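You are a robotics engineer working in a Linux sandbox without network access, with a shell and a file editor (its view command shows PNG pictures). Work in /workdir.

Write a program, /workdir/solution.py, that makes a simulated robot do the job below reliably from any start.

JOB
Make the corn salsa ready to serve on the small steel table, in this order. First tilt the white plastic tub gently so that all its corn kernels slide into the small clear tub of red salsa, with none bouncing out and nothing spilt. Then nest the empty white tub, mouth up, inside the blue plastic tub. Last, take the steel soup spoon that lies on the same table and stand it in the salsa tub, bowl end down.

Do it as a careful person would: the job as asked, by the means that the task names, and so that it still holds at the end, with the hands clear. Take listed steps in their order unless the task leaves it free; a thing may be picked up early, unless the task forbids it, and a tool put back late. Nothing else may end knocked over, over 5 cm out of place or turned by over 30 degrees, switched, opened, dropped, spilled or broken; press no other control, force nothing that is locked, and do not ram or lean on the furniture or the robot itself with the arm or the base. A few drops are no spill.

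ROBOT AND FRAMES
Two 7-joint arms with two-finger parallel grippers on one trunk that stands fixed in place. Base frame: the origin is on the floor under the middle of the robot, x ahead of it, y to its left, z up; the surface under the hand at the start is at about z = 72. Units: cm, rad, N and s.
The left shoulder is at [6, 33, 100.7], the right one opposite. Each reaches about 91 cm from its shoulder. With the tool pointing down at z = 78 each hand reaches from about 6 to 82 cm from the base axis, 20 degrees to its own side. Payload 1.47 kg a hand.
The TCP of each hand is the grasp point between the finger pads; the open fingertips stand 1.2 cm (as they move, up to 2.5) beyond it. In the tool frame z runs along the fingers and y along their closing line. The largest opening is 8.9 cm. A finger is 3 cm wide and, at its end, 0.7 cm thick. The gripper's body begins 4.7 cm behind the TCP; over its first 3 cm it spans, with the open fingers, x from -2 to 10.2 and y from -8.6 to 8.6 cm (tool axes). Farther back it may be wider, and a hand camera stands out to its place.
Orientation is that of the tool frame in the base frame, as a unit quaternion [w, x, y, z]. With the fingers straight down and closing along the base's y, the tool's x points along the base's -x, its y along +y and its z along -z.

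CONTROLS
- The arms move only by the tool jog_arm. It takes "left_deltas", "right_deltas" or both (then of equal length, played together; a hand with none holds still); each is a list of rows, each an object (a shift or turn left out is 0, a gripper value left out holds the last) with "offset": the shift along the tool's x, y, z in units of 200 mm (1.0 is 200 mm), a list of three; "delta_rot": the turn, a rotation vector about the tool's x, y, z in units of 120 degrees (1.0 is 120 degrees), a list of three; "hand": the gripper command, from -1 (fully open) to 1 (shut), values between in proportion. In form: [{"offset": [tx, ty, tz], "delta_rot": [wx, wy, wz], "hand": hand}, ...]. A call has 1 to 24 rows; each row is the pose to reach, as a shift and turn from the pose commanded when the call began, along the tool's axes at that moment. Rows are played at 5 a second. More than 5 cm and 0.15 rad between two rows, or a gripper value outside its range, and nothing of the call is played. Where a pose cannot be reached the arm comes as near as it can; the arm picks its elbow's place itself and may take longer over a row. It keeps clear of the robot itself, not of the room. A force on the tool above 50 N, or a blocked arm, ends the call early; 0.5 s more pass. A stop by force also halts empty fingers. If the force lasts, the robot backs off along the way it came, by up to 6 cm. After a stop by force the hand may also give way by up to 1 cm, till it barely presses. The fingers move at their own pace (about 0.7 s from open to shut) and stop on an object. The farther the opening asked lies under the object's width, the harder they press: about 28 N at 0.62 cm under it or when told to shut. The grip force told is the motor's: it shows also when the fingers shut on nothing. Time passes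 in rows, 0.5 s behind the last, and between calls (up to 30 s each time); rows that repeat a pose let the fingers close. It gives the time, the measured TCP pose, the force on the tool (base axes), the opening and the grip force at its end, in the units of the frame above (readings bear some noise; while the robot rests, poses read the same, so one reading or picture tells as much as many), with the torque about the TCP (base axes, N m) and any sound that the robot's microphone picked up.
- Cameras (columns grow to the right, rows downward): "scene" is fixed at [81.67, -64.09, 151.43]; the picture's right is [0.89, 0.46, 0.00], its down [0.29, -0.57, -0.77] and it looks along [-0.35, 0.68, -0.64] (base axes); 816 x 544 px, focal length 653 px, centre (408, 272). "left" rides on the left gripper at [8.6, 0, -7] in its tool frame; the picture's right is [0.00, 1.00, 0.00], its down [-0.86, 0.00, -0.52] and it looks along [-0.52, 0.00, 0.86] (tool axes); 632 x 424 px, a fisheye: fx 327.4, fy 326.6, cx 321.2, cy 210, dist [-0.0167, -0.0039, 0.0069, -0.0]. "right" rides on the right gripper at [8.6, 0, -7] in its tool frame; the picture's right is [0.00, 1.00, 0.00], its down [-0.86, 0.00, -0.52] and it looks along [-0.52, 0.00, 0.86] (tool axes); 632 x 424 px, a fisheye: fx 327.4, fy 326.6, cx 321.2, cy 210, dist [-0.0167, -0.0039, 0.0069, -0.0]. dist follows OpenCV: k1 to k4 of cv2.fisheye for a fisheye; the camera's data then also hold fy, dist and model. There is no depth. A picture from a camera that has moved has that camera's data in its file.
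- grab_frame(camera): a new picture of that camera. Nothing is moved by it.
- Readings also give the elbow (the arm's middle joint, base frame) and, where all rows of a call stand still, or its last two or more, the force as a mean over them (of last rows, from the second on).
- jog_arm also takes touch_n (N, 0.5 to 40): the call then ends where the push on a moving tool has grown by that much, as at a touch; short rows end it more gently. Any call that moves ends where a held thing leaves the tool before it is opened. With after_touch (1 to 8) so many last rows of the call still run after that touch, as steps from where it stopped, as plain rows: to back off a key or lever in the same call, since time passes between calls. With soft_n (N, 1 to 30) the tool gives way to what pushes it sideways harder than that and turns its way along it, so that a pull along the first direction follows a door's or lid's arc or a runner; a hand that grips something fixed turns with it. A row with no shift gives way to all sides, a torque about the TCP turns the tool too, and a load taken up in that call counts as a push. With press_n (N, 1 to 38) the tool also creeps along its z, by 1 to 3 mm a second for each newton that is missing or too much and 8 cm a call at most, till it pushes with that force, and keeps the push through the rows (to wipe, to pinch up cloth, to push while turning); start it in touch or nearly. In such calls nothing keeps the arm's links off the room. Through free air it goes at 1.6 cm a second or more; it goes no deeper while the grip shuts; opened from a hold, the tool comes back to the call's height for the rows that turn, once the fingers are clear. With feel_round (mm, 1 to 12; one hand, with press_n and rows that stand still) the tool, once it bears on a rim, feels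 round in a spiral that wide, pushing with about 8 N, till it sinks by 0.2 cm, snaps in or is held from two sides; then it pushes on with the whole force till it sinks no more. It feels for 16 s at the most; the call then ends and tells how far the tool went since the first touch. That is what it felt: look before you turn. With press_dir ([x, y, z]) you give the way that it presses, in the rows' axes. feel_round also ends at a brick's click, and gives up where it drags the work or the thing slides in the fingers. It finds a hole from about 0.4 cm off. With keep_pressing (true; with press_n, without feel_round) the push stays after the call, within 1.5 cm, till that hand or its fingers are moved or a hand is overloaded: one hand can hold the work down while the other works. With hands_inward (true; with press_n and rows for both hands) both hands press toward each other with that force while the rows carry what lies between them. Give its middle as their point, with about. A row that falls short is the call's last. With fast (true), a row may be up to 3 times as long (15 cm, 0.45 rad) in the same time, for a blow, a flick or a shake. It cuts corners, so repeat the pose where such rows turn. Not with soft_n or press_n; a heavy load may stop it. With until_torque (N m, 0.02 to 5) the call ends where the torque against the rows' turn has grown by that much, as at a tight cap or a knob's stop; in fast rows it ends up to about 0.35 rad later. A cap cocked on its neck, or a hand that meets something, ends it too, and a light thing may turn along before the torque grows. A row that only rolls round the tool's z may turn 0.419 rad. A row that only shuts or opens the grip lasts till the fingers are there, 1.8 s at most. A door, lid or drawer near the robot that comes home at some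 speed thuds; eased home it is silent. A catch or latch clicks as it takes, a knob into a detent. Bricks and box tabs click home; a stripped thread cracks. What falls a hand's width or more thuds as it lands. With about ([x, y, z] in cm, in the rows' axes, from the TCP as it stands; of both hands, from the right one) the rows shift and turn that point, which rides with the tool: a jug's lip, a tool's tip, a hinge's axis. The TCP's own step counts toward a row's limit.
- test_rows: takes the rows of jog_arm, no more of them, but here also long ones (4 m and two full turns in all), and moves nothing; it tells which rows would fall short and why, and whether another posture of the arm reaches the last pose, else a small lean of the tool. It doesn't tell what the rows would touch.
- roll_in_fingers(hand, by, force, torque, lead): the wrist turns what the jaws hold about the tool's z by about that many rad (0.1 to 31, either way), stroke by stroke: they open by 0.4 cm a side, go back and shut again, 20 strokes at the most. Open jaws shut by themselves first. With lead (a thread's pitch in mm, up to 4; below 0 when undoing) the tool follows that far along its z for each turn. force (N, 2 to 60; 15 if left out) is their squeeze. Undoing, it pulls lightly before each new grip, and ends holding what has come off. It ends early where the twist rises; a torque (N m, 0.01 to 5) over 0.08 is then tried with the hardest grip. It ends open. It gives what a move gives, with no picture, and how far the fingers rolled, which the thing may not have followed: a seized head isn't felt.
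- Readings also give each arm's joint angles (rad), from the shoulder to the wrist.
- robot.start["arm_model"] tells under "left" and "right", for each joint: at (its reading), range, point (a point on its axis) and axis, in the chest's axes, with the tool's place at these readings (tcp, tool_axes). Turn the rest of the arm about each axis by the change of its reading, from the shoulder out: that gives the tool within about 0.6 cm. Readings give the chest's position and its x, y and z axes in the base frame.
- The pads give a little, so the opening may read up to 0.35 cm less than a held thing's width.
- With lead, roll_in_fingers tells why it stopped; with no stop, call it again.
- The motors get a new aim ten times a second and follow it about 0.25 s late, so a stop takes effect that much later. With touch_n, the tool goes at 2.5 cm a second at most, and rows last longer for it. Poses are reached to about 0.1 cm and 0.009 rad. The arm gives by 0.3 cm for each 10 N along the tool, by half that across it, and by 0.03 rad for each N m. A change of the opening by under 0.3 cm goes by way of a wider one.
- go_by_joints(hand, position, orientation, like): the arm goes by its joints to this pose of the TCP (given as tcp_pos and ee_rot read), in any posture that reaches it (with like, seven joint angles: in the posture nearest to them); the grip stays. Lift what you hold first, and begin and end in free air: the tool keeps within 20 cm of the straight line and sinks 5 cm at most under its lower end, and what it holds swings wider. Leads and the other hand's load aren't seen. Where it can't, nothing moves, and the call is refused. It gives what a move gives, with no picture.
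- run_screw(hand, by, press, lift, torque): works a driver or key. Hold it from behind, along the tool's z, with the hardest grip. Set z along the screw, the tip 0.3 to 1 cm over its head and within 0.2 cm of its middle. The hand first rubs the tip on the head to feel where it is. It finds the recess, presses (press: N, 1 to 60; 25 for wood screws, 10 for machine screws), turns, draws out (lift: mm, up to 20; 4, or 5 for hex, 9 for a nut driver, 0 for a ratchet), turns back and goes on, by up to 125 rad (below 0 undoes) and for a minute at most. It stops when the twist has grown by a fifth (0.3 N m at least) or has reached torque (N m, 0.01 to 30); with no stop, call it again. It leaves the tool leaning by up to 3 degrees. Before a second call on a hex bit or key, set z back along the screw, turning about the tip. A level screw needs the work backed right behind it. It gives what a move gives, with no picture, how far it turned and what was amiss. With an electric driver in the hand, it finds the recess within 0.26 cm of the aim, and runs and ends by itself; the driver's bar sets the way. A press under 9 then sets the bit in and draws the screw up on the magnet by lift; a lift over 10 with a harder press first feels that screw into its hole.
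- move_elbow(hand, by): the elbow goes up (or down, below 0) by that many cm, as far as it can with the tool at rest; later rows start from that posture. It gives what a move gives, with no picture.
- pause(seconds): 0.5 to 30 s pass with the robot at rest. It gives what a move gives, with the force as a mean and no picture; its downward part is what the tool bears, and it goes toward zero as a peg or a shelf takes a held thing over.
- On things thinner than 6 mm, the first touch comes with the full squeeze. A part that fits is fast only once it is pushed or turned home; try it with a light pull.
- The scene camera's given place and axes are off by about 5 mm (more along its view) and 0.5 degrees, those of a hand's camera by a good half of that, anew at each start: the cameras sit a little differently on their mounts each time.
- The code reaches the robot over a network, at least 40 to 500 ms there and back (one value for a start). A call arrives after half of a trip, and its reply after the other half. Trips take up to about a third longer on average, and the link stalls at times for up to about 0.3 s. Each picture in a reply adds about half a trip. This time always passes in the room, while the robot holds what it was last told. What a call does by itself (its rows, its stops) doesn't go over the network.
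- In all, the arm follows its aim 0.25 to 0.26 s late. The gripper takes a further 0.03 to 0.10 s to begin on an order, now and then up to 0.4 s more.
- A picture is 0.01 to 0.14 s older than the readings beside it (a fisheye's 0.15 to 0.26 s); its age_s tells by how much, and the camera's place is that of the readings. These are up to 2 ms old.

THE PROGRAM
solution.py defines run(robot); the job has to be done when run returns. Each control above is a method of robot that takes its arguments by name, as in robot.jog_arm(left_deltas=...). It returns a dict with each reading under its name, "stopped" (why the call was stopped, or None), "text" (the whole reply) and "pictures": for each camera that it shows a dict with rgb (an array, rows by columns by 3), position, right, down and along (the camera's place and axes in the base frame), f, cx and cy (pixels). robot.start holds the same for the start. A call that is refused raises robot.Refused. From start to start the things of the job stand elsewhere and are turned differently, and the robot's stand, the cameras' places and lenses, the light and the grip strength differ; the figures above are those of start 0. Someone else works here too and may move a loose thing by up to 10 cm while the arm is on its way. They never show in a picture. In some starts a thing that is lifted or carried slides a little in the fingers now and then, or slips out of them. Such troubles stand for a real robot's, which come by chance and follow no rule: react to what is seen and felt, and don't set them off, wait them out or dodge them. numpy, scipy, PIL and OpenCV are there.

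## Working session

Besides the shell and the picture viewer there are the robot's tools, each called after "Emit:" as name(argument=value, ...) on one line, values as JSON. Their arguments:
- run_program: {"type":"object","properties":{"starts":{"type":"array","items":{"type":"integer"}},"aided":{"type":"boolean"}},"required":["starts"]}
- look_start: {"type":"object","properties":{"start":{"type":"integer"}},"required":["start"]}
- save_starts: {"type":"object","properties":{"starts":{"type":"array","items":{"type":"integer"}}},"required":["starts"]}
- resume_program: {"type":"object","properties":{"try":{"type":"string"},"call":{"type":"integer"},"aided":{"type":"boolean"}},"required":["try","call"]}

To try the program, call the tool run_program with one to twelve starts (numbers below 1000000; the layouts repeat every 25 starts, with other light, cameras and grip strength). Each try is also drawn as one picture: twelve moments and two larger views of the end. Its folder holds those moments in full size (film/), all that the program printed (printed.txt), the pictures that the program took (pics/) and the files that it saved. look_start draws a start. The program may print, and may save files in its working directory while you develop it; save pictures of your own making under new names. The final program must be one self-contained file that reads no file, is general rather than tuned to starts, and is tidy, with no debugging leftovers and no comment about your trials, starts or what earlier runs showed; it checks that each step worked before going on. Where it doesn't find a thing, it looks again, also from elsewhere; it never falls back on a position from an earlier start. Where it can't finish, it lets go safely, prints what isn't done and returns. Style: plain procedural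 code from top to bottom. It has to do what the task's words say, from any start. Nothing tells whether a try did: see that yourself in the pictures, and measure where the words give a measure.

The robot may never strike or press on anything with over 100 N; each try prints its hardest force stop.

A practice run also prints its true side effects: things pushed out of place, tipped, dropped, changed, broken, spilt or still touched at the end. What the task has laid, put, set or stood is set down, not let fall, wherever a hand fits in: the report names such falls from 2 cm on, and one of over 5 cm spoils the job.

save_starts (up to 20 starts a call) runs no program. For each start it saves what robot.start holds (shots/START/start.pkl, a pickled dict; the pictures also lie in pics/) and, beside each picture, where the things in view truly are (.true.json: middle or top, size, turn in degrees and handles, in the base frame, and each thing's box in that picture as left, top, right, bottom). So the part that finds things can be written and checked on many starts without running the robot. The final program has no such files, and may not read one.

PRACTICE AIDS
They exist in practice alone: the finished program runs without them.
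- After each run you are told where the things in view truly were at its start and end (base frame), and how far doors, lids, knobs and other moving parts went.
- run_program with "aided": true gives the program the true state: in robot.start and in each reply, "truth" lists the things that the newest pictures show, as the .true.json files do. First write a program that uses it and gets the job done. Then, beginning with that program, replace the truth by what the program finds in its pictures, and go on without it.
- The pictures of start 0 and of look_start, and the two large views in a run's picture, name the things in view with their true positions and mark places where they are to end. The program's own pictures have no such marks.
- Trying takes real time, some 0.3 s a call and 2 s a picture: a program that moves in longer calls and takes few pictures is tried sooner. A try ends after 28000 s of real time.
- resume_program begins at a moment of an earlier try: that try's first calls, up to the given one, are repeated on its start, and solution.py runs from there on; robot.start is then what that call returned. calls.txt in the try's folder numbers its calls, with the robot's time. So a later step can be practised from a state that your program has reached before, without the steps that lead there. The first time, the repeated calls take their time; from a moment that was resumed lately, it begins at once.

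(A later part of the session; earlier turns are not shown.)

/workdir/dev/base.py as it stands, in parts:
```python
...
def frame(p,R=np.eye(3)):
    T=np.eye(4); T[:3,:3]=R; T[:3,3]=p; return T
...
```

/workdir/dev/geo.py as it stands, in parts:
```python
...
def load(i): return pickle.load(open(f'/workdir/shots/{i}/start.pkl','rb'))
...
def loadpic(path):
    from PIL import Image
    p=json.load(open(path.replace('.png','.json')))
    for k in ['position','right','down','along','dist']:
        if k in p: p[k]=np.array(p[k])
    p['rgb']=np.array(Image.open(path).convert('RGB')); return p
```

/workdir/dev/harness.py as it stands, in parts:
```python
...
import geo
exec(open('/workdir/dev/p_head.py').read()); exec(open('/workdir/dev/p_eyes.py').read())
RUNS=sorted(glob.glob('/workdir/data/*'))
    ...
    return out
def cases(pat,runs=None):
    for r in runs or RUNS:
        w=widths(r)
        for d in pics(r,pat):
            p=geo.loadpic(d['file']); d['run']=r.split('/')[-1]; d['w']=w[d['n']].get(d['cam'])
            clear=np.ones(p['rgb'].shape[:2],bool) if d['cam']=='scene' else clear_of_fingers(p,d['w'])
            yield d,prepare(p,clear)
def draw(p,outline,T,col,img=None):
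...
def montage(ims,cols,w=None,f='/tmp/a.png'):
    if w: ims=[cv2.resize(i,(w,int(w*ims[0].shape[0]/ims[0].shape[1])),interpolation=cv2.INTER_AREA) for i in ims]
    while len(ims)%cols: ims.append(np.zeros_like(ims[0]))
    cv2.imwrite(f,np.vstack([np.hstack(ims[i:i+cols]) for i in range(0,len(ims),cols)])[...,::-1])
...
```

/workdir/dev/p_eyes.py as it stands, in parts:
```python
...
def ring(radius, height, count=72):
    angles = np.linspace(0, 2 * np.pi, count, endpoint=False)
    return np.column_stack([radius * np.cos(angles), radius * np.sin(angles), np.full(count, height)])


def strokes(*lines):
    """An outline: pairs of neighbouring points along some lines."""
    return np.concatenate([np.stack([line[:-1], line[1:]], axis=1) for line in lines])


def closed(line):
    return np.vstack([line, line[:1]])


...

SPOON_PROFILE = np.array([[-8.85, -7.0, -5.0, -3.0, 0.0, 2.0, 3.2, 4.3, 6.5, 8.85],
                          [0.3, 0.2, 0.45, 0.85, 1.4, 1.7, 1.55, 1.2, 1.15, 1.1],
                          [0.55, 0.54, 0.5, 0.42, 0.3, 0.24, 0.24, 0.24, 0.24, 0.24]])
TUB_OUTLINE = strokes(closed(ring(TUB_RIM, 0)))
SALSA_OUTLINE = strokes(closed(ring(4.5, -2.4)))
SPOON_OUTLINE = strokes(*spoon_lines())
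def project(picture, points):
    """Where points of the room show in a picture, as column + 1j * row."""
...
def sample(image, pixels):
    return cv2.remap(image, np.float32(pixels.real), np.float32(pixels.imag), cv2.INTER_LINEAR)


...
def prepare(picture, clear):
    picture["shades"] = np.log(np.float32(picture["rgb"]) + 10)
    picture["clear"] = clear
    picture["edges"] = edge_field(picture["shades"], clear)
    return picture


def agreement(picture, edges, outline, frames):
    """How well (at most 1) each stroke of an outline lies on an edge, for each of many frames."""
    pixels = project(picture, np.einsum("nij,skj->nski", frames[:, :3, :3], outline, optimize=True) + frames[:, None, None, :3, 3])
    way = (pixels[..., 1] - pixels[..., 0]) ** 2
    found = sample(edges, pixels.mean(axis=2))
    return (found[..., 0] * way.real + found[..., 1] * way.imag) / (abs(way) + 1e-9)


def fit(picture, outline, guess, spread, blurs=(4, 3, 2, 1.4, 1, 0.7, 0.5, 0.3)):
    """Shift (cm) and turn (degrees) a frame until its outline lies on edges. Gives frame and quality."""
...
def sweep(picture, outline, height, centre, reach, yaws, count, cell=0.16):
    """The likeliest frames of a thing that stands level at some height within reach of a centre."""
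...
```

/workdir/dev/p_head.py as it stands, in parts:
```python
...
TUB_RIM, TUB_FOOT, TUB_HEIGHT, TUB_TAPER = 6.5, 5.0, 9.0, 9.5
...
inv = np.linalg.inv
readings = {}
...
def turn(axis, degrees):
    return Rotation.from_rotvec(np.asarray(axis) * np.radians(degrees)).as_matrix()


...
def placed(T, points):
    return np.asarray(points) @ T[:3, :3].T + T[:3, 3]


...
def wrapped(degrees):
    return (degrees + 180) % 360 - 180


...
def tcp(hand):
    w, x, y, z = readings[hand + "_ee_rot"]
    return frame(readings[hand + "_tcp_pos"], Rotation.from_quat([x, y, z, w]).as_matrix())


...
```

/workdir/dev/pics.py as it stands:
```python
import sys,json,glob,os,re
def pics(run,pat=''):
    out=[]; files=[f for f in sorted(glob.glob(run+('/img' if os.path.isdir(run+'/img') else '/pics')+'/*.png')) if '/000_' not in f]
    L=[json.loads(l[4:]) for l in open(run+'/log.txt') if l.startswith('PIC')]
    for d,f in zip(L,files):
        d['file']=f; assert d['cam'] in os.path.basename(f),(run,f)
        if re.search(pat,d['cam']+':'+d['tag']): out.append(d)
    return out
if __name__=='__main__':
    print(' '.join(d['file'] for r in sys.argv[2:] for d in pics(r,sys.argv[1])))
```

View /tmp/a.png

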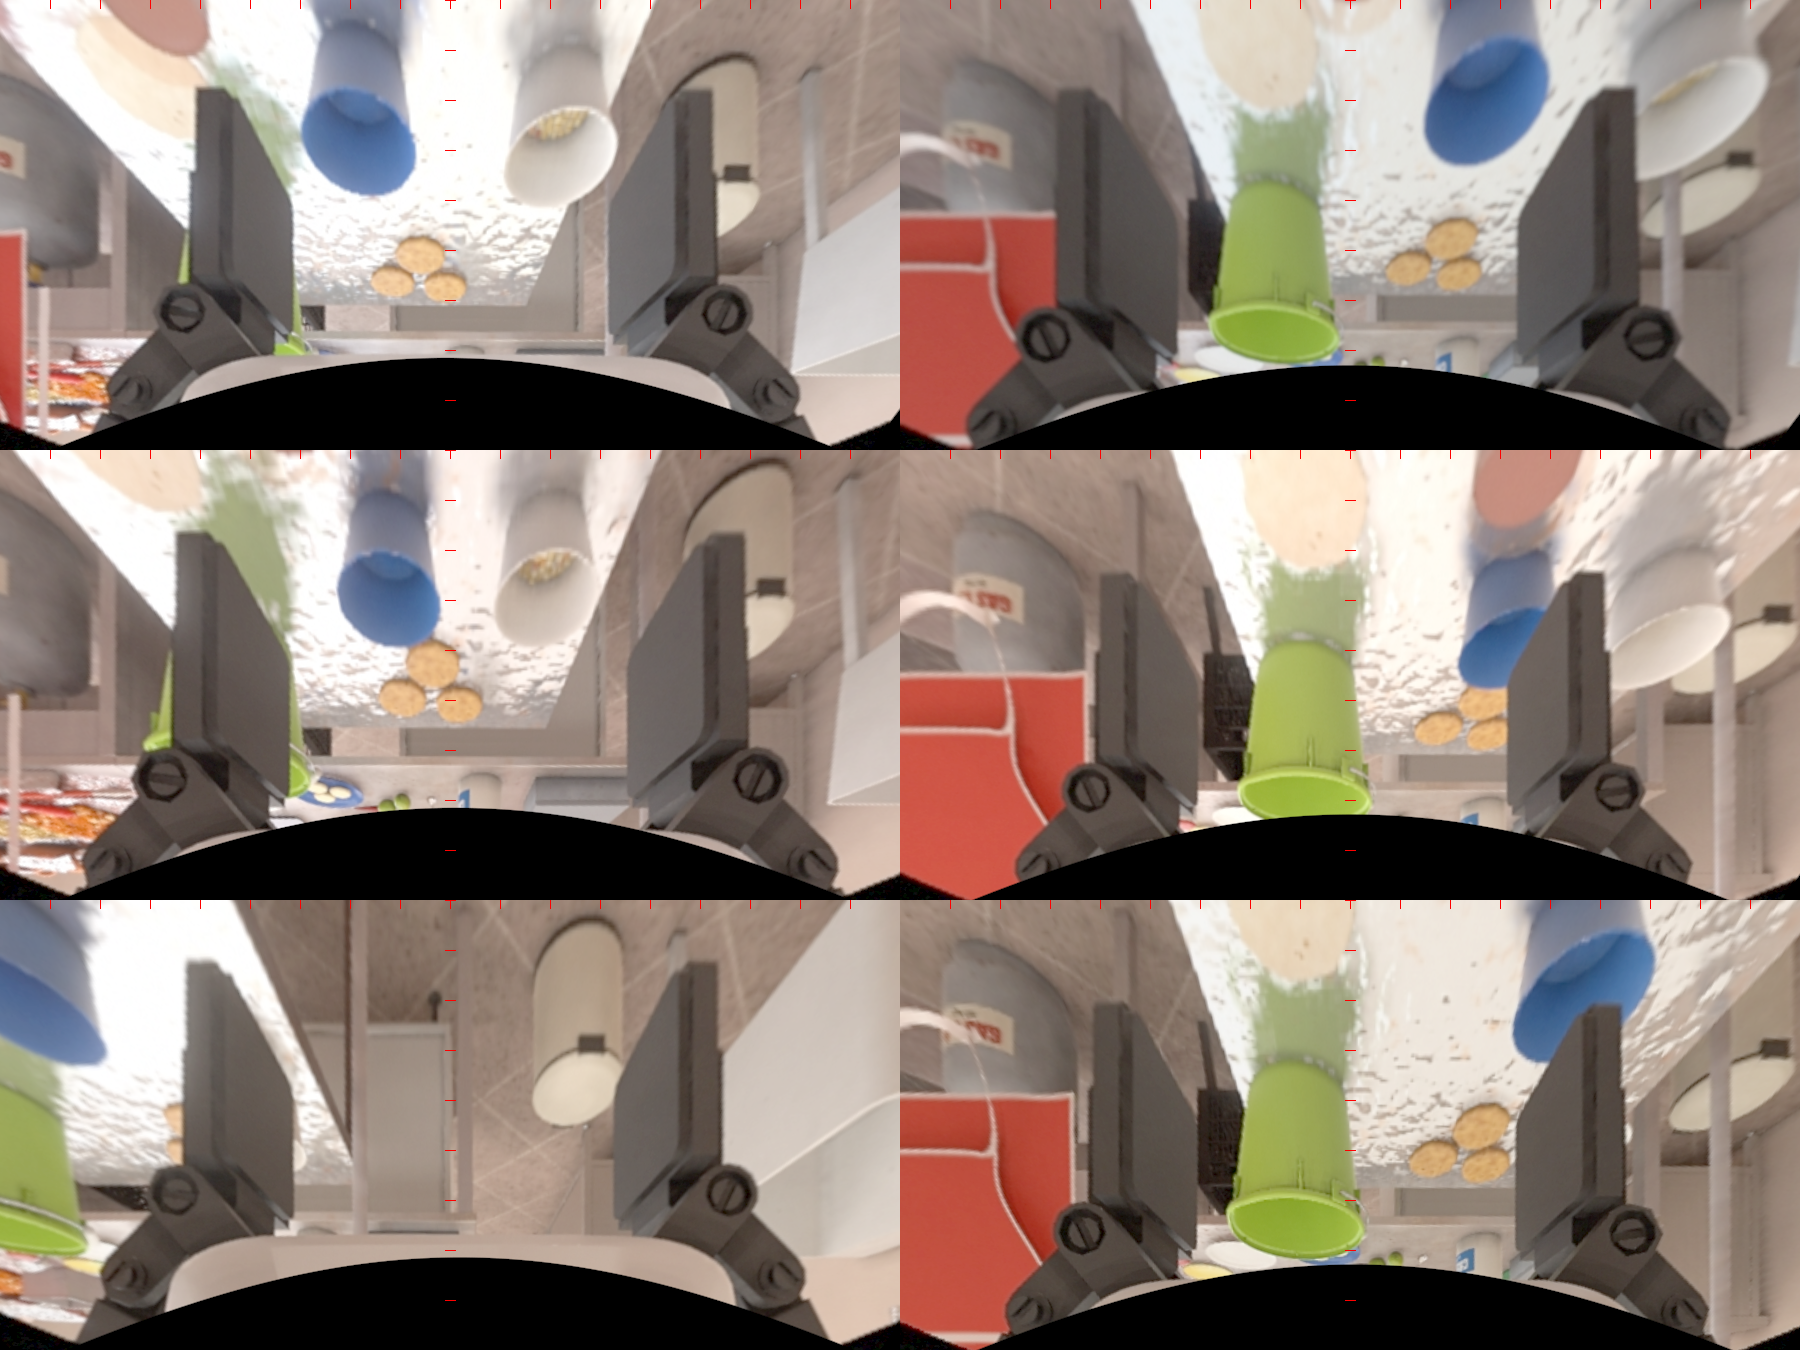

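```bash
cd /workdir; cat > /tmp/t4.py <<'EOF'
exec(open('/workdir/dev/harness.py').read())
import pickle
def finger_lines(s):
    L=lambda a,b,n: np.linspace(a,b,n)*[1,s,1]
    a=np.linspace(0,2*np.pi,13)
    return [L([1.5,5.27,-.5],[1.5,5.27,-2.5],9),L([1.5,5.19,1.1],[1.5,5.21,-.3],7),L([1.5,4.7,1.25],[1.5,5.15,1.25],5),
            L([1.2,4.45,1.15],[-1.2,4.45,1.15],11),L([-1.5,4.45,.8],[-1.5,4.45,-2.5],11),
            np.column_stack([1.5+0*a,s*(5.5+.36*np.cos(a)),-3.4+.36*np.sin(a)])]
O=strokes(*finger_lines(1),*finger_lines(-1))
acc=[];E=[];ims=[]
for i in range(15):
    s=geo.load(i); readings.update(s)
    for h in('left','right'):
        p=s['pictures'][h]; prepare(p,np.ones(p['rgb'].shape[:2],bool))
        T,q=fit(p,O,tcp(h),[.3,.3,.3,0,0,0],blurs=(6,4,3,2,1.4,1,.7,.5))
        e=(inv(tcp(h))@T)[:3,3]; E.append(e); print(i,h,e.round(2),'%.2f'%q)
        y,z=np.meshgrid(np.linspace(-7,7,1400),np.linspace(2,-5,700))
        acc.append(sample(np.float32(np.hypot(p['edges'][...,0],p['edges'][...,1])),project(p,placed(T,np.dstack([1.5+0*y,y,z])))))
        if h=='left' and i==0: p0,T0=p,T
print(np.mean(E,0),np.std(E,0))
m=np.uint8(np.clip(np.mean(acc,0)*400,0,255)); m=np.dstack([m]*3)
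c=placed(inv(T0),p0['position'])
for a,b in O:
    pp=[c+(v-c)*(1.5-c[0])/(v[0]-c[0]) for v in(a,b)]
    cv2.line(m,*[(int(700+100*v[1]),int(200-100*v[2])) for v in pp],(255,0,0),1)
montage([m],1)
EOF
python3 /tmp/t4.py
```

```text
0 left [0.01 0.08 0.13] 0.48
0 right [ 0.7  -0.05 -0.69] 0.35
1 left [ 0.64  0.2  -0.53] 0.42
1 right [-0.17  0.06 -0.36] 0.36
2 left [0.17 0.04 0.39] 0.47
2 right [ 0.13  0.15 -0.35] 0.42
3 left [-0.4   0.07 -0.06] 0.44
3 right [ 0.15 -0.   -0.32] 0.42
4 left [ 0.37  0.36 -0.06] 0.43
4 right [-0.06 -0.22  0.  ] 0.39
5 left [ 0.09 -0.13  0.09] 0.39
5 right [ 0.04 -0.16 -0.09] 0.47
6 left [ 0.3  -0.05 -0.42] 0.46
6 right [-0.22  0.04 -0.09] 0.42
7 left [ 0.18 -0.21  0.06] 0.45
7 right [-0.28 -0.08 -0.01] 0.44
8 left [ 0.01 -0.22  0.29] 0.44
8 right [ 0.38  0.19 -0.49] 0.44
9 left [-0.07  0.35  0.17] 0.46
9 right [ 0.04 -0.04 -0.33] 0.45
10 left [-0.03  0.14 -0.17] 0.43
10 right [0.06 0.05 0.04] 0.46
11 left [ 0.46  0.   -0.29] 0.46
11 right [ 0.2  -0.19  0.03] 0.42
12 left [-0.39  0.18  0.47] 0.42
12 right [-0.29  0.11  0.01] 0.41
13 left [ 0.32  0.29 -0.53] 0.44
13 right [-0.15  0.12  0.22] 0.45
14 left [-0.09 -0.01 -0.44] 0.46
14 right [-0.22  0.17  0.  ] 0.41
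[ 0.06238498  0.04074614 -0.11092745] [0.27404556 0.15796474 0.28592961]
```

View /tmp/a.png

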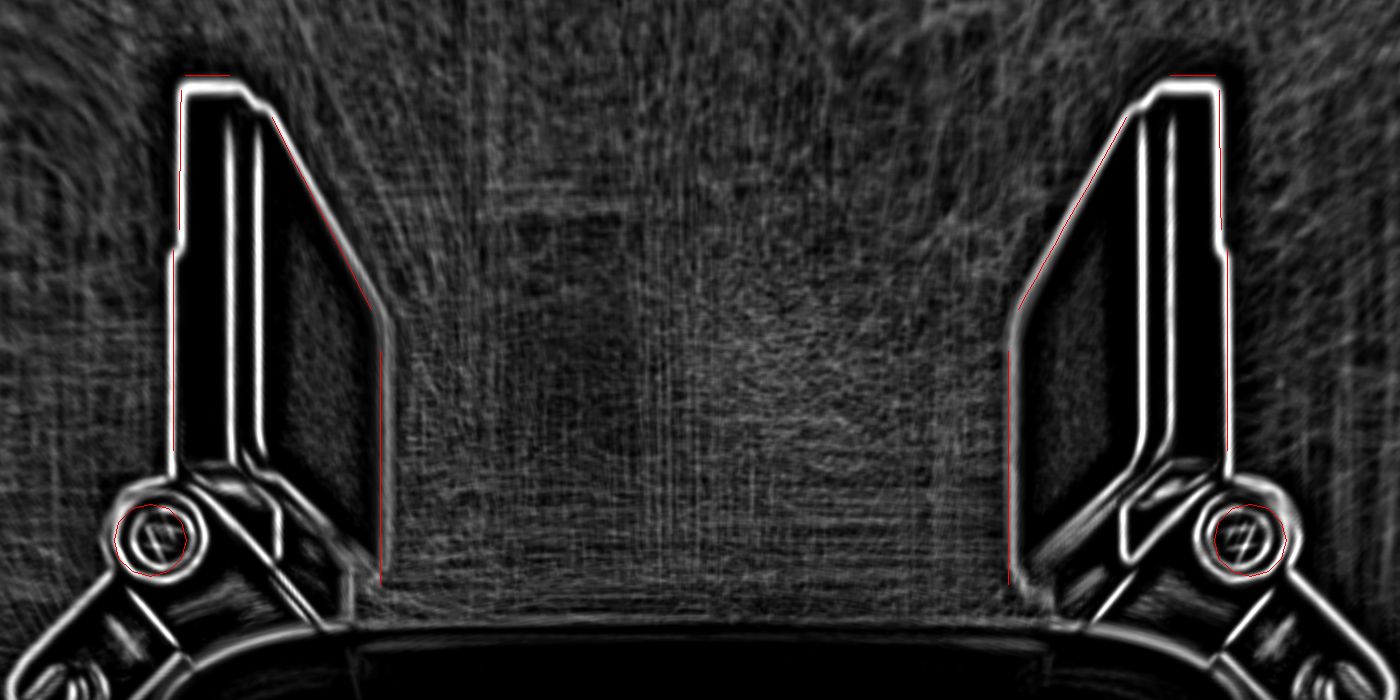

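```bash
cd /workdir; python3 - <<'EOF'
s=open('dev/p_eyes.py').read()
s=s.replace('''SPOON_PROFILE = np''','''def finger_lines():
    """Edges of the fully open fingers, in the tool's frame."""
    ends = [([1.5, 5.17, 1.0], [1.5, 5.19, -0.35]), ([1.5, 5.25, -0.6], [1.5, 5.27, -2.6]),
            ([1.5, 4.65, 1.12], [1.5, 5.1, 1.12]), ([1.5, 4.7, 0.6], [1.5, 4.68, -2.3]),
            ([1.2, 4.45, 1.13], [-1.3, 4.45, 1.13]), ([-1.55, 4.45, 0.8], [-1.55, 4.45, -2.5])]
    lines = [np.linspace(a, b, 9) for a, b in ends]
    lines += [closed(ring(radius, 1.5, 12))[:, ::-1] + [0, 5.42, -3.35] for radius in (0.28, 0.45)]
    return lines + [line * [1, -1, 1] for line in lines]


SPOON_PROFILE = np''')
s=s.replace('TUB_OUTLINE = strokes(closed(ring(TUB_RIM, 0)))','FINGER_OUTLINE = strokes(*finger_lines())\nTUB_OUTLINE = strokes(closed(ring(6.65, 0)))')
open('dev/p_eyes.py','w').write(s)
s=open('dev/harness.py').read()
s=s.replace('def cases(','''CAL={}
def calib(run,h):
    if (run,h) not in CAL:
        p=geo.loadpic(run+'/img/000_%s.png'%h); prepare(p,np.ones(p['rgb'].shape[:2],bool))
        d=[d for d in pics(run,'^'+h+':')][0]; q=geo.loadpic(d['file'])
        cam=lambda p: frame(p['position'],np.column_stack([p['right'],p['down'],p['along']]))
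        T0=cam(p)@inv(cam(q))@np.array(d['tcp'])
        T,qq=fit(p,FINGER_OUTLINE,T0,[.3,.3,.3,0,0,0],blurs=(6,4,3,2,1.4,1,.7,.5))
        CAL[run,h]=(inv(T0)@T)[:3,3],qq
    return CAL[run,h]
def cases(''').replace("            yield d,","            if d['cam']!='scene' and CORRECT: p['position']=p['position']-np.array(d['tcp'])[:3,:3]@calib(r,d['cam'])[0]\n            yield d,").replace("RUNS=","CORRECT=True\nRUNS=")
open('dev/harness.py','w').write(s)
EOF
cat > /tmp/t2.py <<'EOF'
exec(open('/workdir/dev/harness.py').read())
for r in RUNS: print(r[-8:],*[(calib(r,h)[0].round(2),round(calib(r,h)[1],2)) for h in('left','right')])
for CORRECT in (False,True):
 for tag,name in (('survey','white'),('survey','blue'),('white12','white'),('white5','white'),('white0','white'),('blue_look','blue')):
  E=[];Q=[];ET=[]
  for d,p in cases('left:'+tag+'$'):
    t=d['truth'][name][0]
    T,q=fit(p,TUB_OUTLINE,frame([t[0],t[1],81]),[.4,.4,.3,0,0,0])
    E.append(T[:3,3]-[t[0],t[1],81]);Q.append(q);ET.append(np.array(d['tcp'])[:3,:3].T@E[-1])
  print(CORRECT,tag,name,'q %.2f min %.2f'%(np.mean(Q),min(Q)),'bias',np.mean(E,0).round(2),'sd',np.std(E,0).round(2),'tool bias',np.mean(ET,0).round(2),'max',np.abs(ET).max(0).round(2))
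EOF
python3 /tmp/t2.py
```

```text
_start26 (array([ 0.35, -0.38, -0.17]), np.float64(0.44)) (array([ 0.12, -0.16, -0.11]), np.float64(0.48))
_start28 (array([ 0.16,  0.24, -0.48]), np.float64(0.44)) (array([ 0.02, -0.06, -0.08]), np.float64(0.43))
_start30 (array([ 0.36, -0.09, -0.33]), np.float64(0.46)) (array([ 0.51, -0.17, -0.23]), np.float64(0.45))
_start32 (array([ 0.21, -0.25, -0.05]), np.float64(0.43)) (array([ 0.2 ,  0.13, -0.42]), np.float64(0.51))
_start25 (array([-0.12, -0.14, -0.22]), np.float64(0.46)) (array([ 0.17,  0.01, -0.07]), np.float64(0.49))
_start27 (array([ 0.3 , -0.4 , -0.33]), np.float64(0.41)) (array([ 0.15, -0.13, -0.3 ]), np.float64(0.41))
_start29 (array([-0.26,  0.04, -0.43]), np.float64(0.43)) (array([0.22, 0.05, 0.07]), np.float64(0.4))
_start31 (array([ 0.29,  0.07, -0.44]), np.float64(0.49)) (array([ 0.04, -0.07, -0.31]), np.float64(0.46))
_start33 (array([ 0.23, -0.17,  0.08]), np.float64(0.45)) (array([-0.21, -0.27, -0.05]), np.float64(0.46))
_start34 (array([-0.09, -0.56, -0.93]), np.float64(0.46)) (array([ 0.2 ,  0.1 , -0.24]), np.float64(0.48))
_start35 (array([ 0.21, -0.15, -0.1 ]), np.float64(0.36)) (array([ 0.09, -0.02, -0.25]), np.float64(0.46))
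_start36 (array([ 0.05, -0.  , -0.11]), np.float64(0.47)) (array([ 0.19, -0.07, -0.38]), np.float64(0.5))
_start37 (array([ 0.45, -0.44, -0.21]), np.float64(0.45)) (array([ 0.64,  0.02, -0.67]), np.float64(0.42))
_start38 (array([ 0.44,  0.07, -0.08]), np.float64(0.44)) (array([-0.03,  0.04, -0.1 ]), np.float64(0.45))
_start39 (array([ 0.46,  0.03, -0.51]), np.float64(0.48)) (array([ 0.21, -0.14, -0.35]), np.float64(0.47))
False survey white q 0.48 min 0.40 bias [ 0.52  0.54 -0.56] sd [0.25 0.27 0.34] tool bias [-0.06 -0.63  0.69] max [0.5  1.11 1.31]
False survey blue q 0.79 min 0.73 bias [ 0.15  0.22 -0.12] sd [0.3  0.26 0.18] tool bias [ 0.   -0.25  0.16] max [0.43 0.71 0.69]
False white12 white q 0.52 min 0.27 bias [0.13 0.15 0.1 ] sd [0.18 0.24 0.45] tool bias [ 0.04 -0.21 -0.05] max [0.63 0.58 0.92]
False white5 white q 0.56 min 0.47 bias [0.03 0.08 0.19] sd [0.22 0.25 0.23] tool bias [ 0.07 -0.11 -0.16] max [0.45 0.45 0.83]
False white0 white q 0.57 min 0.50 bias [0.02 0.08 0.17] sd [0.23 0.24 0.24] tool bias [ 0.06 -0.1  -0.14] max [0.44 0.46 0.86]
False blue_look blue q 0.81 min 0.76 bias [0.11 0.07 0.09] sd [0.24 0.26 0.19] tool bias [ 0.06 -0.14 -0.05] max [0.38 0.53 0.69]
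True survey white q 0.47 min 0.40 bias [ 0.46  0.38 -0.77] sd [0.19 0.16 0.22] tool bias [-0.23 -0.45  0.83] max [0.45 0.78 1.31]
True survey blue q 0.79 min 0.74 bias [ 0.16  0.08 -0.46] sd [0.13 0.11 0.13] tool bias [-0.2  -0.11  0.44] max [0.49 0.36 0.75]
True white12 white q 0.55 min 0.42 bias [ 0.    0.03 -0.14] sd [0.08 0.12 0.07] tool bias [-0.1 -0.   0.1] max [0.28 0.18 0.26]
True white5 white q 0.56 min 0.47 bias [-0.02  0.02 -0.18] sd [0.07 0.09 0.05] tool bias [-0.13  0.03  0.13] max [0.25 0.17 0.22]
True white0 white q 0.57 min 0.49 bias [-0.03  0.02 -0.2 ] sd [0.05 0.09 0.06] tool bias [-0.14  0.04  0.14] max [0.31 0.18 0.22]
True blue_look blue q 0.81 min 0.76 bias [ 0.05  0.01 -0.27] sd [0.11 0.11 0.04] tool bias [-0.14  0.    0.24] max [0.29 0.18 0.35]
```

```bash
cd /workdir; python3 - <<'EOF'
s=open('dev/p_eyes.py').read()
s=s.replace("FINGER_OUTLINE = strokes(*finger_lines())","FINGER_OUTLINE = strokes(*finger_lines()) + [0.14, 0, -0.17]")
open('dev/p_eyes.py','w').write(s)
EOF
cat > /tmp/t5.py <<'EOF'
exec(open('/workdir/dev/harness.py').read())
for tag in ('right:survey','left:salsa_look','right:survey2','right:spoonfar','right:salsa_look2','right:spoonover'):
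  E=[];Q=[];prof=[]
  for d,p in cases(tag+'$'):
    t=d['truth']['salsa'][0]
    T,q=fit(p,SALSA_OUTLINE,frame([t[0],t[1],82.2]),[.4,.4,.6,0,0,0])
    E.append(T[:3,3]-[t[0],t[1],82.2]);Q.append(q)
    O=strokes(closed(ring(4.95,0)))
    T2,q2=fit(p,O,frame([t[0],t[1],82.2]),[.15,.15,.1,0,0,0],blurs=(2,1,.7,.5))
    prof.append([agreement(p,p['edges'],strokes(closed(ring(r,0))),T2[None]).mean() for r in np.arange(4.6,5.3,.05)]+[q2,*(T2[:3,3]-[t[0],t[1],82.2])])
  print(tag,'q %.2f min %.2f'%(np.mean(Q),min(Q)),'bias',np.mean(E,0).round(2),'sd',np.std(E,0).round(2),'z',np.array(E)[:,2].round(1))
  print('   rim',np.mean(prof,0).round(2))
EOF
python3 /tmp/t5.py
cat > /tmp/t6.py <<'EOF'
exec(open('/workdir/dev/harness.py').read())
for tag in ('right:survey2','scene:survey2','right:spoon14','right:spoon8','right:spoon2'):
  print(tag)
  for d,p in cases(tag+'$'):
    t,tilt,yaw=d['truth']['spoon']; t0=time.time()
    c=sweep(p,SPOON_OUTLINE,72,[42,-24] if 'survey' in tag else np.array(t[:2])+[2,-3],20 if 'survey' in tag else 14,range(0,360,3),6)
    r=sorted([fit(p,SPOON_OUTLINE,T,[.3,.15,0,0,0,1.5],blurs=(2,1.4,1,.7,.5)) for T in c],key=lambda x:-x[1])
    out=[]
    for T,q in r[:4]:
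        e=placed(inv(frame([t[0],t[1],72],turn(Z,yaw))),T[:3,3]); dy=wrapped(np.degrees(np.arctan2(T[1,0],T[0,0]))-yaw)
        out.append(('OK %.2f (%.2f %.2f %.1f)'%(q,e[0],e[1],dy)) if np.hypot(*e[:2])<1.5 and abs(dy)<10 else '%.2f (%.0f %.0f %.0f)'%(q,e[0],e[1],dy))
    print(' ',d['run'][-2:],'%.1fs'%(time.time()-t0),' | '.join(out))
EOF
python3 /tmp/t6.py
```

```text
right:survey q 0.69 min 0.42 bias [ 0.27  0.45 -0.73] sd [0.14 0.2  0.13] z [-0.6 -0.7 -0.7 -0.5 -0.9 -0.9 -0.7 -0.8 -0.7 -0.9 -0.7 -1.  -0.7 -0.5
 -0.8]
   rim [0.04 0.05 0.05 0.07 0.11 0.18 0.25 0.29 0.25 0.18 0.12 0.07 0.04 0.03
 0.03 0.27 0.2  0.14 0.12]
left:salsa_look q 0.70 min 0.66 bias [-0.11 -0.06 -0.38] sd [0.11 0.18 0.03] z [-0.4 -0.4 -0.4 -0.5 -0.4 -0.4 -0.4 -0.4 -0.4 -0.4 -0.4 -0.4 -0.4 -0.3
 -0.4]
   rim [ 0.07  0.05  0.03  0.02  0.03  0.07  0.18  0.27  0.19  0.06  0.02  0.01
  0.02  0.02  0.02  0.24  0.06 -0.03  0.31]
right:survey2 q 0.67 min 0.39 bias [0.23 0.29 0.01] sd [0.11 0.19 0.25] z [ 0.2  0.1  0.   0.3 -0.8  0.1  0.1 -0.2  0.  -0.   0.1 -0.   0.   0.2
  0.1]
   rim [0.05 0.05 0.06 0.08 0.12 0.17 0.24 0.28 0.26 0.19 0.12 0.08 0.05 0.04
 0.04 0.27 0.17 0.1  0.19]
right:spoonfar q 0.65 min 0.57 bias [ 0.08  0.21 -0.06] sd [0.1  0.1  0.22] z [-0.1 -0.   0.1 -0.2 -0.8  0.1  0.2 -0.1  0.1 -0.   0.  -0.1  0.  -0.
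  0. ]
   rim [0.   0.   0.   0.01 0.03 0.11 0.25 0.34 0.29 0.16 0.06 0.01 0.   0.
 0.   0.4  0.01 0.13 0.41]
right:salsa_look2 q 0.57 min 0.51 bias [ 0.09  0.21 -0.04] sd [0.1  0.08 0.25] z [-0.1  0.2  0.1  0.1 -0.9  0.   0.2 -0.2 -0.   0.   0.1 -0.1  0.  -0.2
  0.1]
   rim [-0.02 -0.02 -0.02 -0.02 -0.    0.07  0.2   0.27  0.21  0.09  0.   -0.02
 -0.02 -0.02 -0.02  0.39  0.02  0.12  0.38]
right:spoonover q 0.04 min 0.00 bias [ 3.3  -0.01  6.01] sd [3.5  1.1  6.88] z [ 0.2 10.8 -3.4  7.  10.1 -3.4  9.3  9.3 -3.5  9.  17.4 -3.5  6.8 16.6
  7.4]
   rim [ 0.    0.    0.    0.    0.    0.    0.    0.    0.    0.    0.    0.
  0.    0.    0.    0.   -0.31 -0.03  0.23]
right:survey2
  26 0.4s 0.32 (3 -5 52) | OK 0.32 (-0.08 0.20 -0.6) | 0.29 (11 5 -129) | 0.25 (13 1 -172)
  28 0.4s 0.27 (-7 4 31) | 0.27 (-13 -1 31) | 0.26 (-10 2 31) | 0.25 (-11 1 31)
  30 0.4s 0.29 (16 1 -166) | 0.28 (17 1 15) | 0.25 (27 3 -167) | 0.25 (21 2 -167)
  32 0.4s 0.30 (-6 12 -32) | 0.30 (-8 13 -31) | 0.26 (-19 20 149) | 0.26 (-15 18 150)
  25 0.4s 0.32 (-19 -1 25) | 0.28 (-29 4 -59) | 0.28 (-28 -7 -153) | 0.27 (-22 -3 -149)
  27 0.4s 0.34 (7 -16 137) | 0.28 (10 -17 -40) | 0.27 (7 -27 50) | 0.26 (17 -23 -40)
  29 0.4s OK 0.38 (0.25 0.12 -1.0) | 0.35 (2 -11 -177) | 0.26 (6 -11 3) | 0.25 (11 -20 95)
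  31 0.4s 0.34 (-2 10 -2) | 0.34 (-4 10 1) | 0.28 (-9 19 -90) | 0.27 (-6 10 -176)
  33 0.4s OK 0.37 (0.17 0.16 -0.4) | 0.34 (1 -8 -176) | 0.29 (3 -8 -176) | 0.26 (8 -7 3)
  34 0.4s 0.31 (4 9 -2) | 0.30 (4 9 -2) | 0.27 (-5 9 180) | 0.27 (-1 9 180)
  35 0.4s 0.29 (8 -5 -162) | 0.26 (11 -4 19) | 0.26 (15 -2 19) | 0.25 (24 1 19)
  36 0.4s 0.33 (10 -3 -164) | 0.29 (14 -0 19) | 0.28 (26 3 22) | 0.28 (13 -1 18)
  37 0.4s OK 0.36 (-0.26 -0.33 1.5) | 0.35 (4 4 -166) | 0.28 (-9 1 13) | 0.27 (-14 0 8)
  38 0.4s 0.30 (-7 3 17) | 0.28 (-10 2 17) | 0.27 (-18 -0 -161) | 0.27 (-14 1 -161)
  39 0.4s 0.37 (-12 6 1) | 0.28 (-16 6 -179) | 0.27 (-21 15 -87) | 0.27 (-20 6 -179)
scene:survey2
  26 0.4s OK 0.28 (0.10 -0.27 1.5) | 0.28 (1 -11 -126) | 0.25 (12 4 46) | 0.25 (3 -7 43)
  28 0.4s 0.33 (-22 -5 -146) | 0.32 (-9 3 35) | 0.32 (-18 -3 35) | 0.31 (-14 0 35)
  30 0.4s 0.37 (-1 -6 -164) | 0.35 (5 -4 12) | 0.34 (9 -3 -163) | 0.33 (10 -3 12)
  32 0.5s 0.40 (-3 14 -33) | 0.35 (-34 -9 64) | 0.35 (-33 -8 64) | 0.33 (-30 -3 -127)
  25 0.4s 0.23 (-13 -24 94) | 0.23 (-12 -25 -78) | 0.22 (-11 -29 -82) | 0.21 (-19 -28 -67)
  27 0.4s 0.40 (-4 -13 -60) | 0.31 (7 -16 141) | 0.31 (9 -18 142) | 0.30 (-7 -5 141)
  29 0.4s 0.26 (10 12 80) | 0.24 (10 10 -92) | 0.24 (11 17 87) | 0.22 (-20 -15 56)
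  31 0.4s 0.25 (-5 8 -4) | 0.24 (-11 8 -3) | 0.24 (-16 8 -174) | 0.20 (-14 -19 -96)
  33 0.4s 0.27 (-24 -1 -79) | 0.27 (-24 -3 -78) | 0.26 (-25 4 85) | 0.25 (-25 8 90)
  34 0.4s 0.35 (-10 10 -0) | 0.33 (-13 10 -0) | OK 0.23 (0.91 -0.44 3.8) | 0.18 (8 -19 -91)
  35 0.4s 0.25 (3 20 -51) | 0.22 (14 22 116) | 0.21 (15 19 111) | 0.21 (12 25 112)
  36 0.4s 0.20 (-2 0 -2) | 0.17 (4 18 -126) | 0.17 (9 24 47) | 0.17 (6 22 55)
  37 0.5s 0.31 (8 11 165) | 0.28 (-16 2 -176) | 0.26 (4 4 12) | 0.25 (-15 0 -175)
  38 0.5s 0.26 (-19 -2 12) | 0.25 (-24 -4 13) | 0.24 (-16 -0 8) | 0.23 (-14 -0 7)
  39 0.5s 0.27 (-18 3 -4) | 0.25 (-14 3 -4) | 0.25 (-26 3 -4) | 0.21 (-21 -20 93)
right:spoon14
  26 0.3s OK 0.28 (-0.19 0.03 1.0) | 0.24 (8 -12 141) | 0.23 (-1 -9 -134) | 0.22 (-6 -0 -176)
  28 0.3s OK 0.28 (-0.21 0.02 -0.9) | 0.27 (-9 -0 -177) | 0.26 (-5 5 -145) | 0.21 (2 9 36)
  30 0.4s 0.30 (17 -1 -179) | OK 0.30 (0.35 -0.14 0.7) | 0.26 (13 -1 -172) | 0.24 (0 -3 15)
  32 0.4s 0.29 (6 -11 67) | 0.28 (-9 13 153) | 0.23 (4 -14 -129) | 0.23 (-7 18 -121)
  25 0.3s 0.26 (5 11 -70) | 0.23 (4 13 -69) | 0.22 (3 14 125) | 0.21 (-3 8 25)
  25 0.3s OK 0.28 (-0.85 0.04 -0.4) | 0.27 (-6 7 -148) | 0.23 (-2 10 34) | 0.23 (1 11 34)
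  27 0.3s 0.34 (5 -14 139) | OK 0.32 (0.21 0.17 -0.4) | 0.29 (6 -15 139) | 0.26 (1 -10 -41)
  29 0.3s OK 0.29 (0.06 -0.13 -0.9) | 0.28 (9 -12 151) | 0.27 (10 -12 156) | 0.26 (17 -15 155)
  31 0.3s OK 0.29 (-0.27 -0.07 0.5) | 0.25 (9 10 -1) | 0.25 (-9 10 -172) | 0.20 (3 10 -173)
  31 0.3s OK 0.30 (-1.07 -0.09 -3.6) | 0.26 (-8 14 -170) | 0.24 (-6 14 -2) | 0.21 (-4 14 2)
  33 0.4s OK 0.35 (-0.03 0.10 -0.6) | 0.30 (11 -11 153) | 0.27 (18 -15 -23) | 0.26 (13 -12 153)
  34 0.4s OK 0.24 (-0.74 -0.08 1.2) | 0.21 (-6 10 -175) | 0.20 (-4 10 -7) | 0.19 (1 10 -175)
  34 0.4s 0.28 (13 14 -96) | 0.28 (-8 10 -174) | 0.20 (-3 10 -7) | 0.18 (1 10 -7)
  35 0.3s OK 0.30 (0.01 -0.02 -0.1) | 0.29 (-9 -10 -164) | 0.24 (-5 -9 -164) | 0.23 (-4 -9 -164)
  36 0.3s OK 0.34 (-0.23 0.07 0.3) | 0.26 (-7 -8 -168) | 0.23 (16 0 -169) | 0.23 (-3 -6 25)
  37 0.3s 0.26 (-5 2 -167) | OK 0.26 (-0.22 -0.20 0.5) | 0.25 (2 3 13) | 0.24 (1 3 13)
  38 0.3s 0.30 (8 12 -85) | 0.26 (3 8 16) | 0.26 (6 18 -85) | 0.25 (6 19 121)
  39 0.3s OK 0.28 (-0.83 -0.02 1.1) | 0.26 (-9 7 -174) | 0.25 (11 13 -97) | 0.24 (11 15 -96)
right:spoon8
  26 0.3s 0.22 (-1 -7 59) | 0.22 (3 -10 141) | 0.20 (10 -15 141) | 0.20 (7 -13 141)
  28 0.3s 0.28 (-6 5 -145) | OK 0.24 (-0.08 0.01 -0.5) | 0.20 (-5 -0 177) | 0.19 (4 10 -149)
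  30 0.3s OK 0.35 (0.76 -0.13 0.5) | 0.25 (-3 -5 20) | 0.24 (17 0 -173) | 0.22 (-6 -6 -173)
  32 0.3s OK 0.31 (-0.46 -0.02 0.0) | 0.26 (-9 13 156) | 0.23 (-5 11 -38) | 0.23 (-6 17 -121)
  25 0.3s 0.25 (-7 6 -149) | 0.23 (-4 7 29) | 0.23 (1 20 -126) | 0.20 (1 15 124)
  25 0.3s 0.25 (-7 6 -148) | 0.24 (-1 10 34) | 0.23 (-1 10 34) | 0.22 (-5 7 -148)
  27 0.3s 0.33 (-3 -18 119) | 0.31 (0 -10 139) | 0.31 (7 -16 140) | 0.30 (1 -11 139)
  29 0.3s OK 0.31 (-0.24 -0.12 -0.8) | 0.29 (13 -14 151) | 0.26 (16 -16 151) | 0.26 (8 -11 152)
  31 0.3s OK 0.30 (-0.07 -0.04 0.4) | 0.27 (7 14 -103) | 0.24 (-2 -0 178) | 0.22 (-4 -0 -178)
  31 0.3s 0.34 (-2 -0 -4) | 0.32 (-4 0 -180) | 0.20 (-10 -11 108) | 0.20 (5 15 -167)
  33 0.4s 0.34 (14 -13 -23) | 0.32 (6 -9 154) | 0.31 (12 -12 153) | 0.27 (12 -15 150)
  34 0.4s OK 0.32 (-0.41 -0.07 0.8) | 0.22 (-5 -0 179) | 0.21 (-4 -0 180) | 0.21 (3 9 -177)
  34 0.4s 0.20 (-5 9 -5) | 0.15 (5 -9 166) | 0.15 (9 -10 156) | 0.14 (8 -10 -10)
  35 0.4s OK 0.30 (0.30 -0.04 0.0) | 0.25 (-9 -10 -166) | 0.22 (5 -15 142) | 0.20 (-2 -18 110)
  36 0.4s OK 0.34 (0.24 0.06 0.4) | 0.27 (-8 -7 -165) | 0.26 (14 -1 -166) | 0.25 (-4 -6 23)
  37 0.4s OK 0.35 (-0.19 -0.15 0.2) | 0.23 (6 11 -85) | 0.23 (5 16 -94) | 0.21 (4 19 -95)
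  38 0.4s OK 0.29 (0.04 -0.00 0.5) | 0.27 (-6 4 -162) | 0.25 (3 7 19) | 0.25 (0 6 -163)
  39 0.4s OK 0.34 (-0.14 -0.03 0.2) | 0.26 (12 17 -146) | 0.25 (5 11 -95) | 0.24 (-3 -0 179)
right:spoon2
  26 0.4s OK 0.30 (-0.04 0.09 0.6) | 0.23 (9 -18 142) | 0.23 (2 -10 141) | 0.14 (10 -14 152)
  28 0.4s 0.26 (-7 4 -145) | 0.23 (-4 6 -146) | 0.20 (-0 8 -149) | 0.20 (1 9 -145)
  30 0.4s 0.35 (15 -1 179) | OK 0.32 (-0.04 -0.12 0.8) | 0.25 (15 1 -170) | 0.24 (13 0 -170)
  32 0.4s OK 0.34 (-0.37 -0.04 -0.3) | 0.30 (-3 0 178) | 0.23 (1 -11 67) | 0.22 (0 -12 68)
  25 0.4s 0.26 (4 15 -73) | 0.23 (-3 9 -148) | 0.21 (1 22 -117) | 0.21 (-1 10 33)
  25 0.4s 0.24 (-3 0 -177) | 0.23 (-8 5 -148) | 0.21 (-7 6 -148) | 0.19 (-1 10 33)
  27 0.4s 0.41 (-3 -8 139) | 0.33 (7 -17 139) | 0.33 (-4 -16 119) | 0.32 (2 -12 -38)
  29 0.4s 0.31 (4 -12 145) | 0.23 (7 -11 153) | 0.22 (7 11 -153) | 0.16 (8 -15 -34)
  31 0.4s 0.26 (-3 14 -0) | 0.22 (-14 -5 116) | 0.20 (-7 13 -167) | 0.18 (0 -10 119)
  31 0.4s 0.26 (-0 -10 119) | 0.23 (-4 0 175) | 0.22 (-4 0 175) | 0.18 (-11 -8 100)
  33 0.4s 0.31 (5 9 -153) | 0.28 (3 11 -146) | 0.26 (3 -10 150) | 0.24 (7 -13 146)
  34 0.4s 0.29 (-16 -11 122) | 0.26 (-7 1 -179) | 0.25 (-9 16 102) | 0.20 (-4 -0 177)
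  34 0.4s 0.18 (0 13 -97) | 0.18 (-5 -0 179) | 0.16 (-3 0 178) | 0.15 (0 16 96)
  35 0.4s OK 0.30 (-0.41 -0.05 0.1) | 0.19 (5 -15 139) | 0.19 (-6 -13 110) | 0.15 (10 -15 147)
  36 0.4s 0.27 (-4 -16 -72) | 0.26 (-10 -8 -169) | 0.25 (14 0 -173) | 0.25 (-4 -5 27)
  37 0.4s OK 0.29 (0.16 -0.03 0.7) | 0.19 (-5 -0 179) | 0.18 (-1 9 -87) | 0.15 (-3 -0 179)
  38 0.4s 0.27 (9 15 -144) | 0.26 (2 -0 0) | 0.24 (-6 4 -162) | 0.22 (-3 9 -87)
  39 0.4s 0.29 (10 15 -149) | 0.23 (-1 10 -104) | 0.20 (-1 15 -104) | 0.20 (-4 6 -3)
```

```bash
cd /workdir; cat > /tmp/t7.py <<'EOF'
exec(open('/workdir/dev/harness.py').read())
x,y=np.meshgrid(np.linspace(-10,10,800),np.linspace(3,-3,240))
G=np.dstack([x,y,np.interp(x,SPOON_PROFILE[0],SPOON_PROFILE[1])])
ims=[]
for tag in ('right:survey2','right:spoon14','right:spoon8','right:spoon2'):
  A=[];B=[]
  for d,p in cases(tag+'$'):
    t,tilt,yaw=d['truth']['spoon']
    if tilt>3: continue
    T,q=fit(p,SPOON_OUTLINE,frame([t[0],t[1],72],turn(Z,yaw)),[.05,.1,0,0,0,.4],blurs=(2,1.4,1,.7,.5))
    px=project(p,placed(T,G))
    A.append(sample(np.float32(np.hypot(p['edges'][...,0],p['edges'][...,1])),px)); B.append(sample(p['rgb'],px))
  m=np.uint8(np.clip(np.mean(A,0)*450,0,255)); m=np.dstack([m]*3)
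  for a,b in SPOON_OUTLINE[::2]: cv2.circle(m,(int(400+40*a[0]),int(120-40*a[1])),1,(255,0,0),-1)
  ims+=[m,np.uint8(np.mean(B,0))]
montage(ims,2)
EOF
python3 /tmp/t7.py
```

```text
(no output)
```

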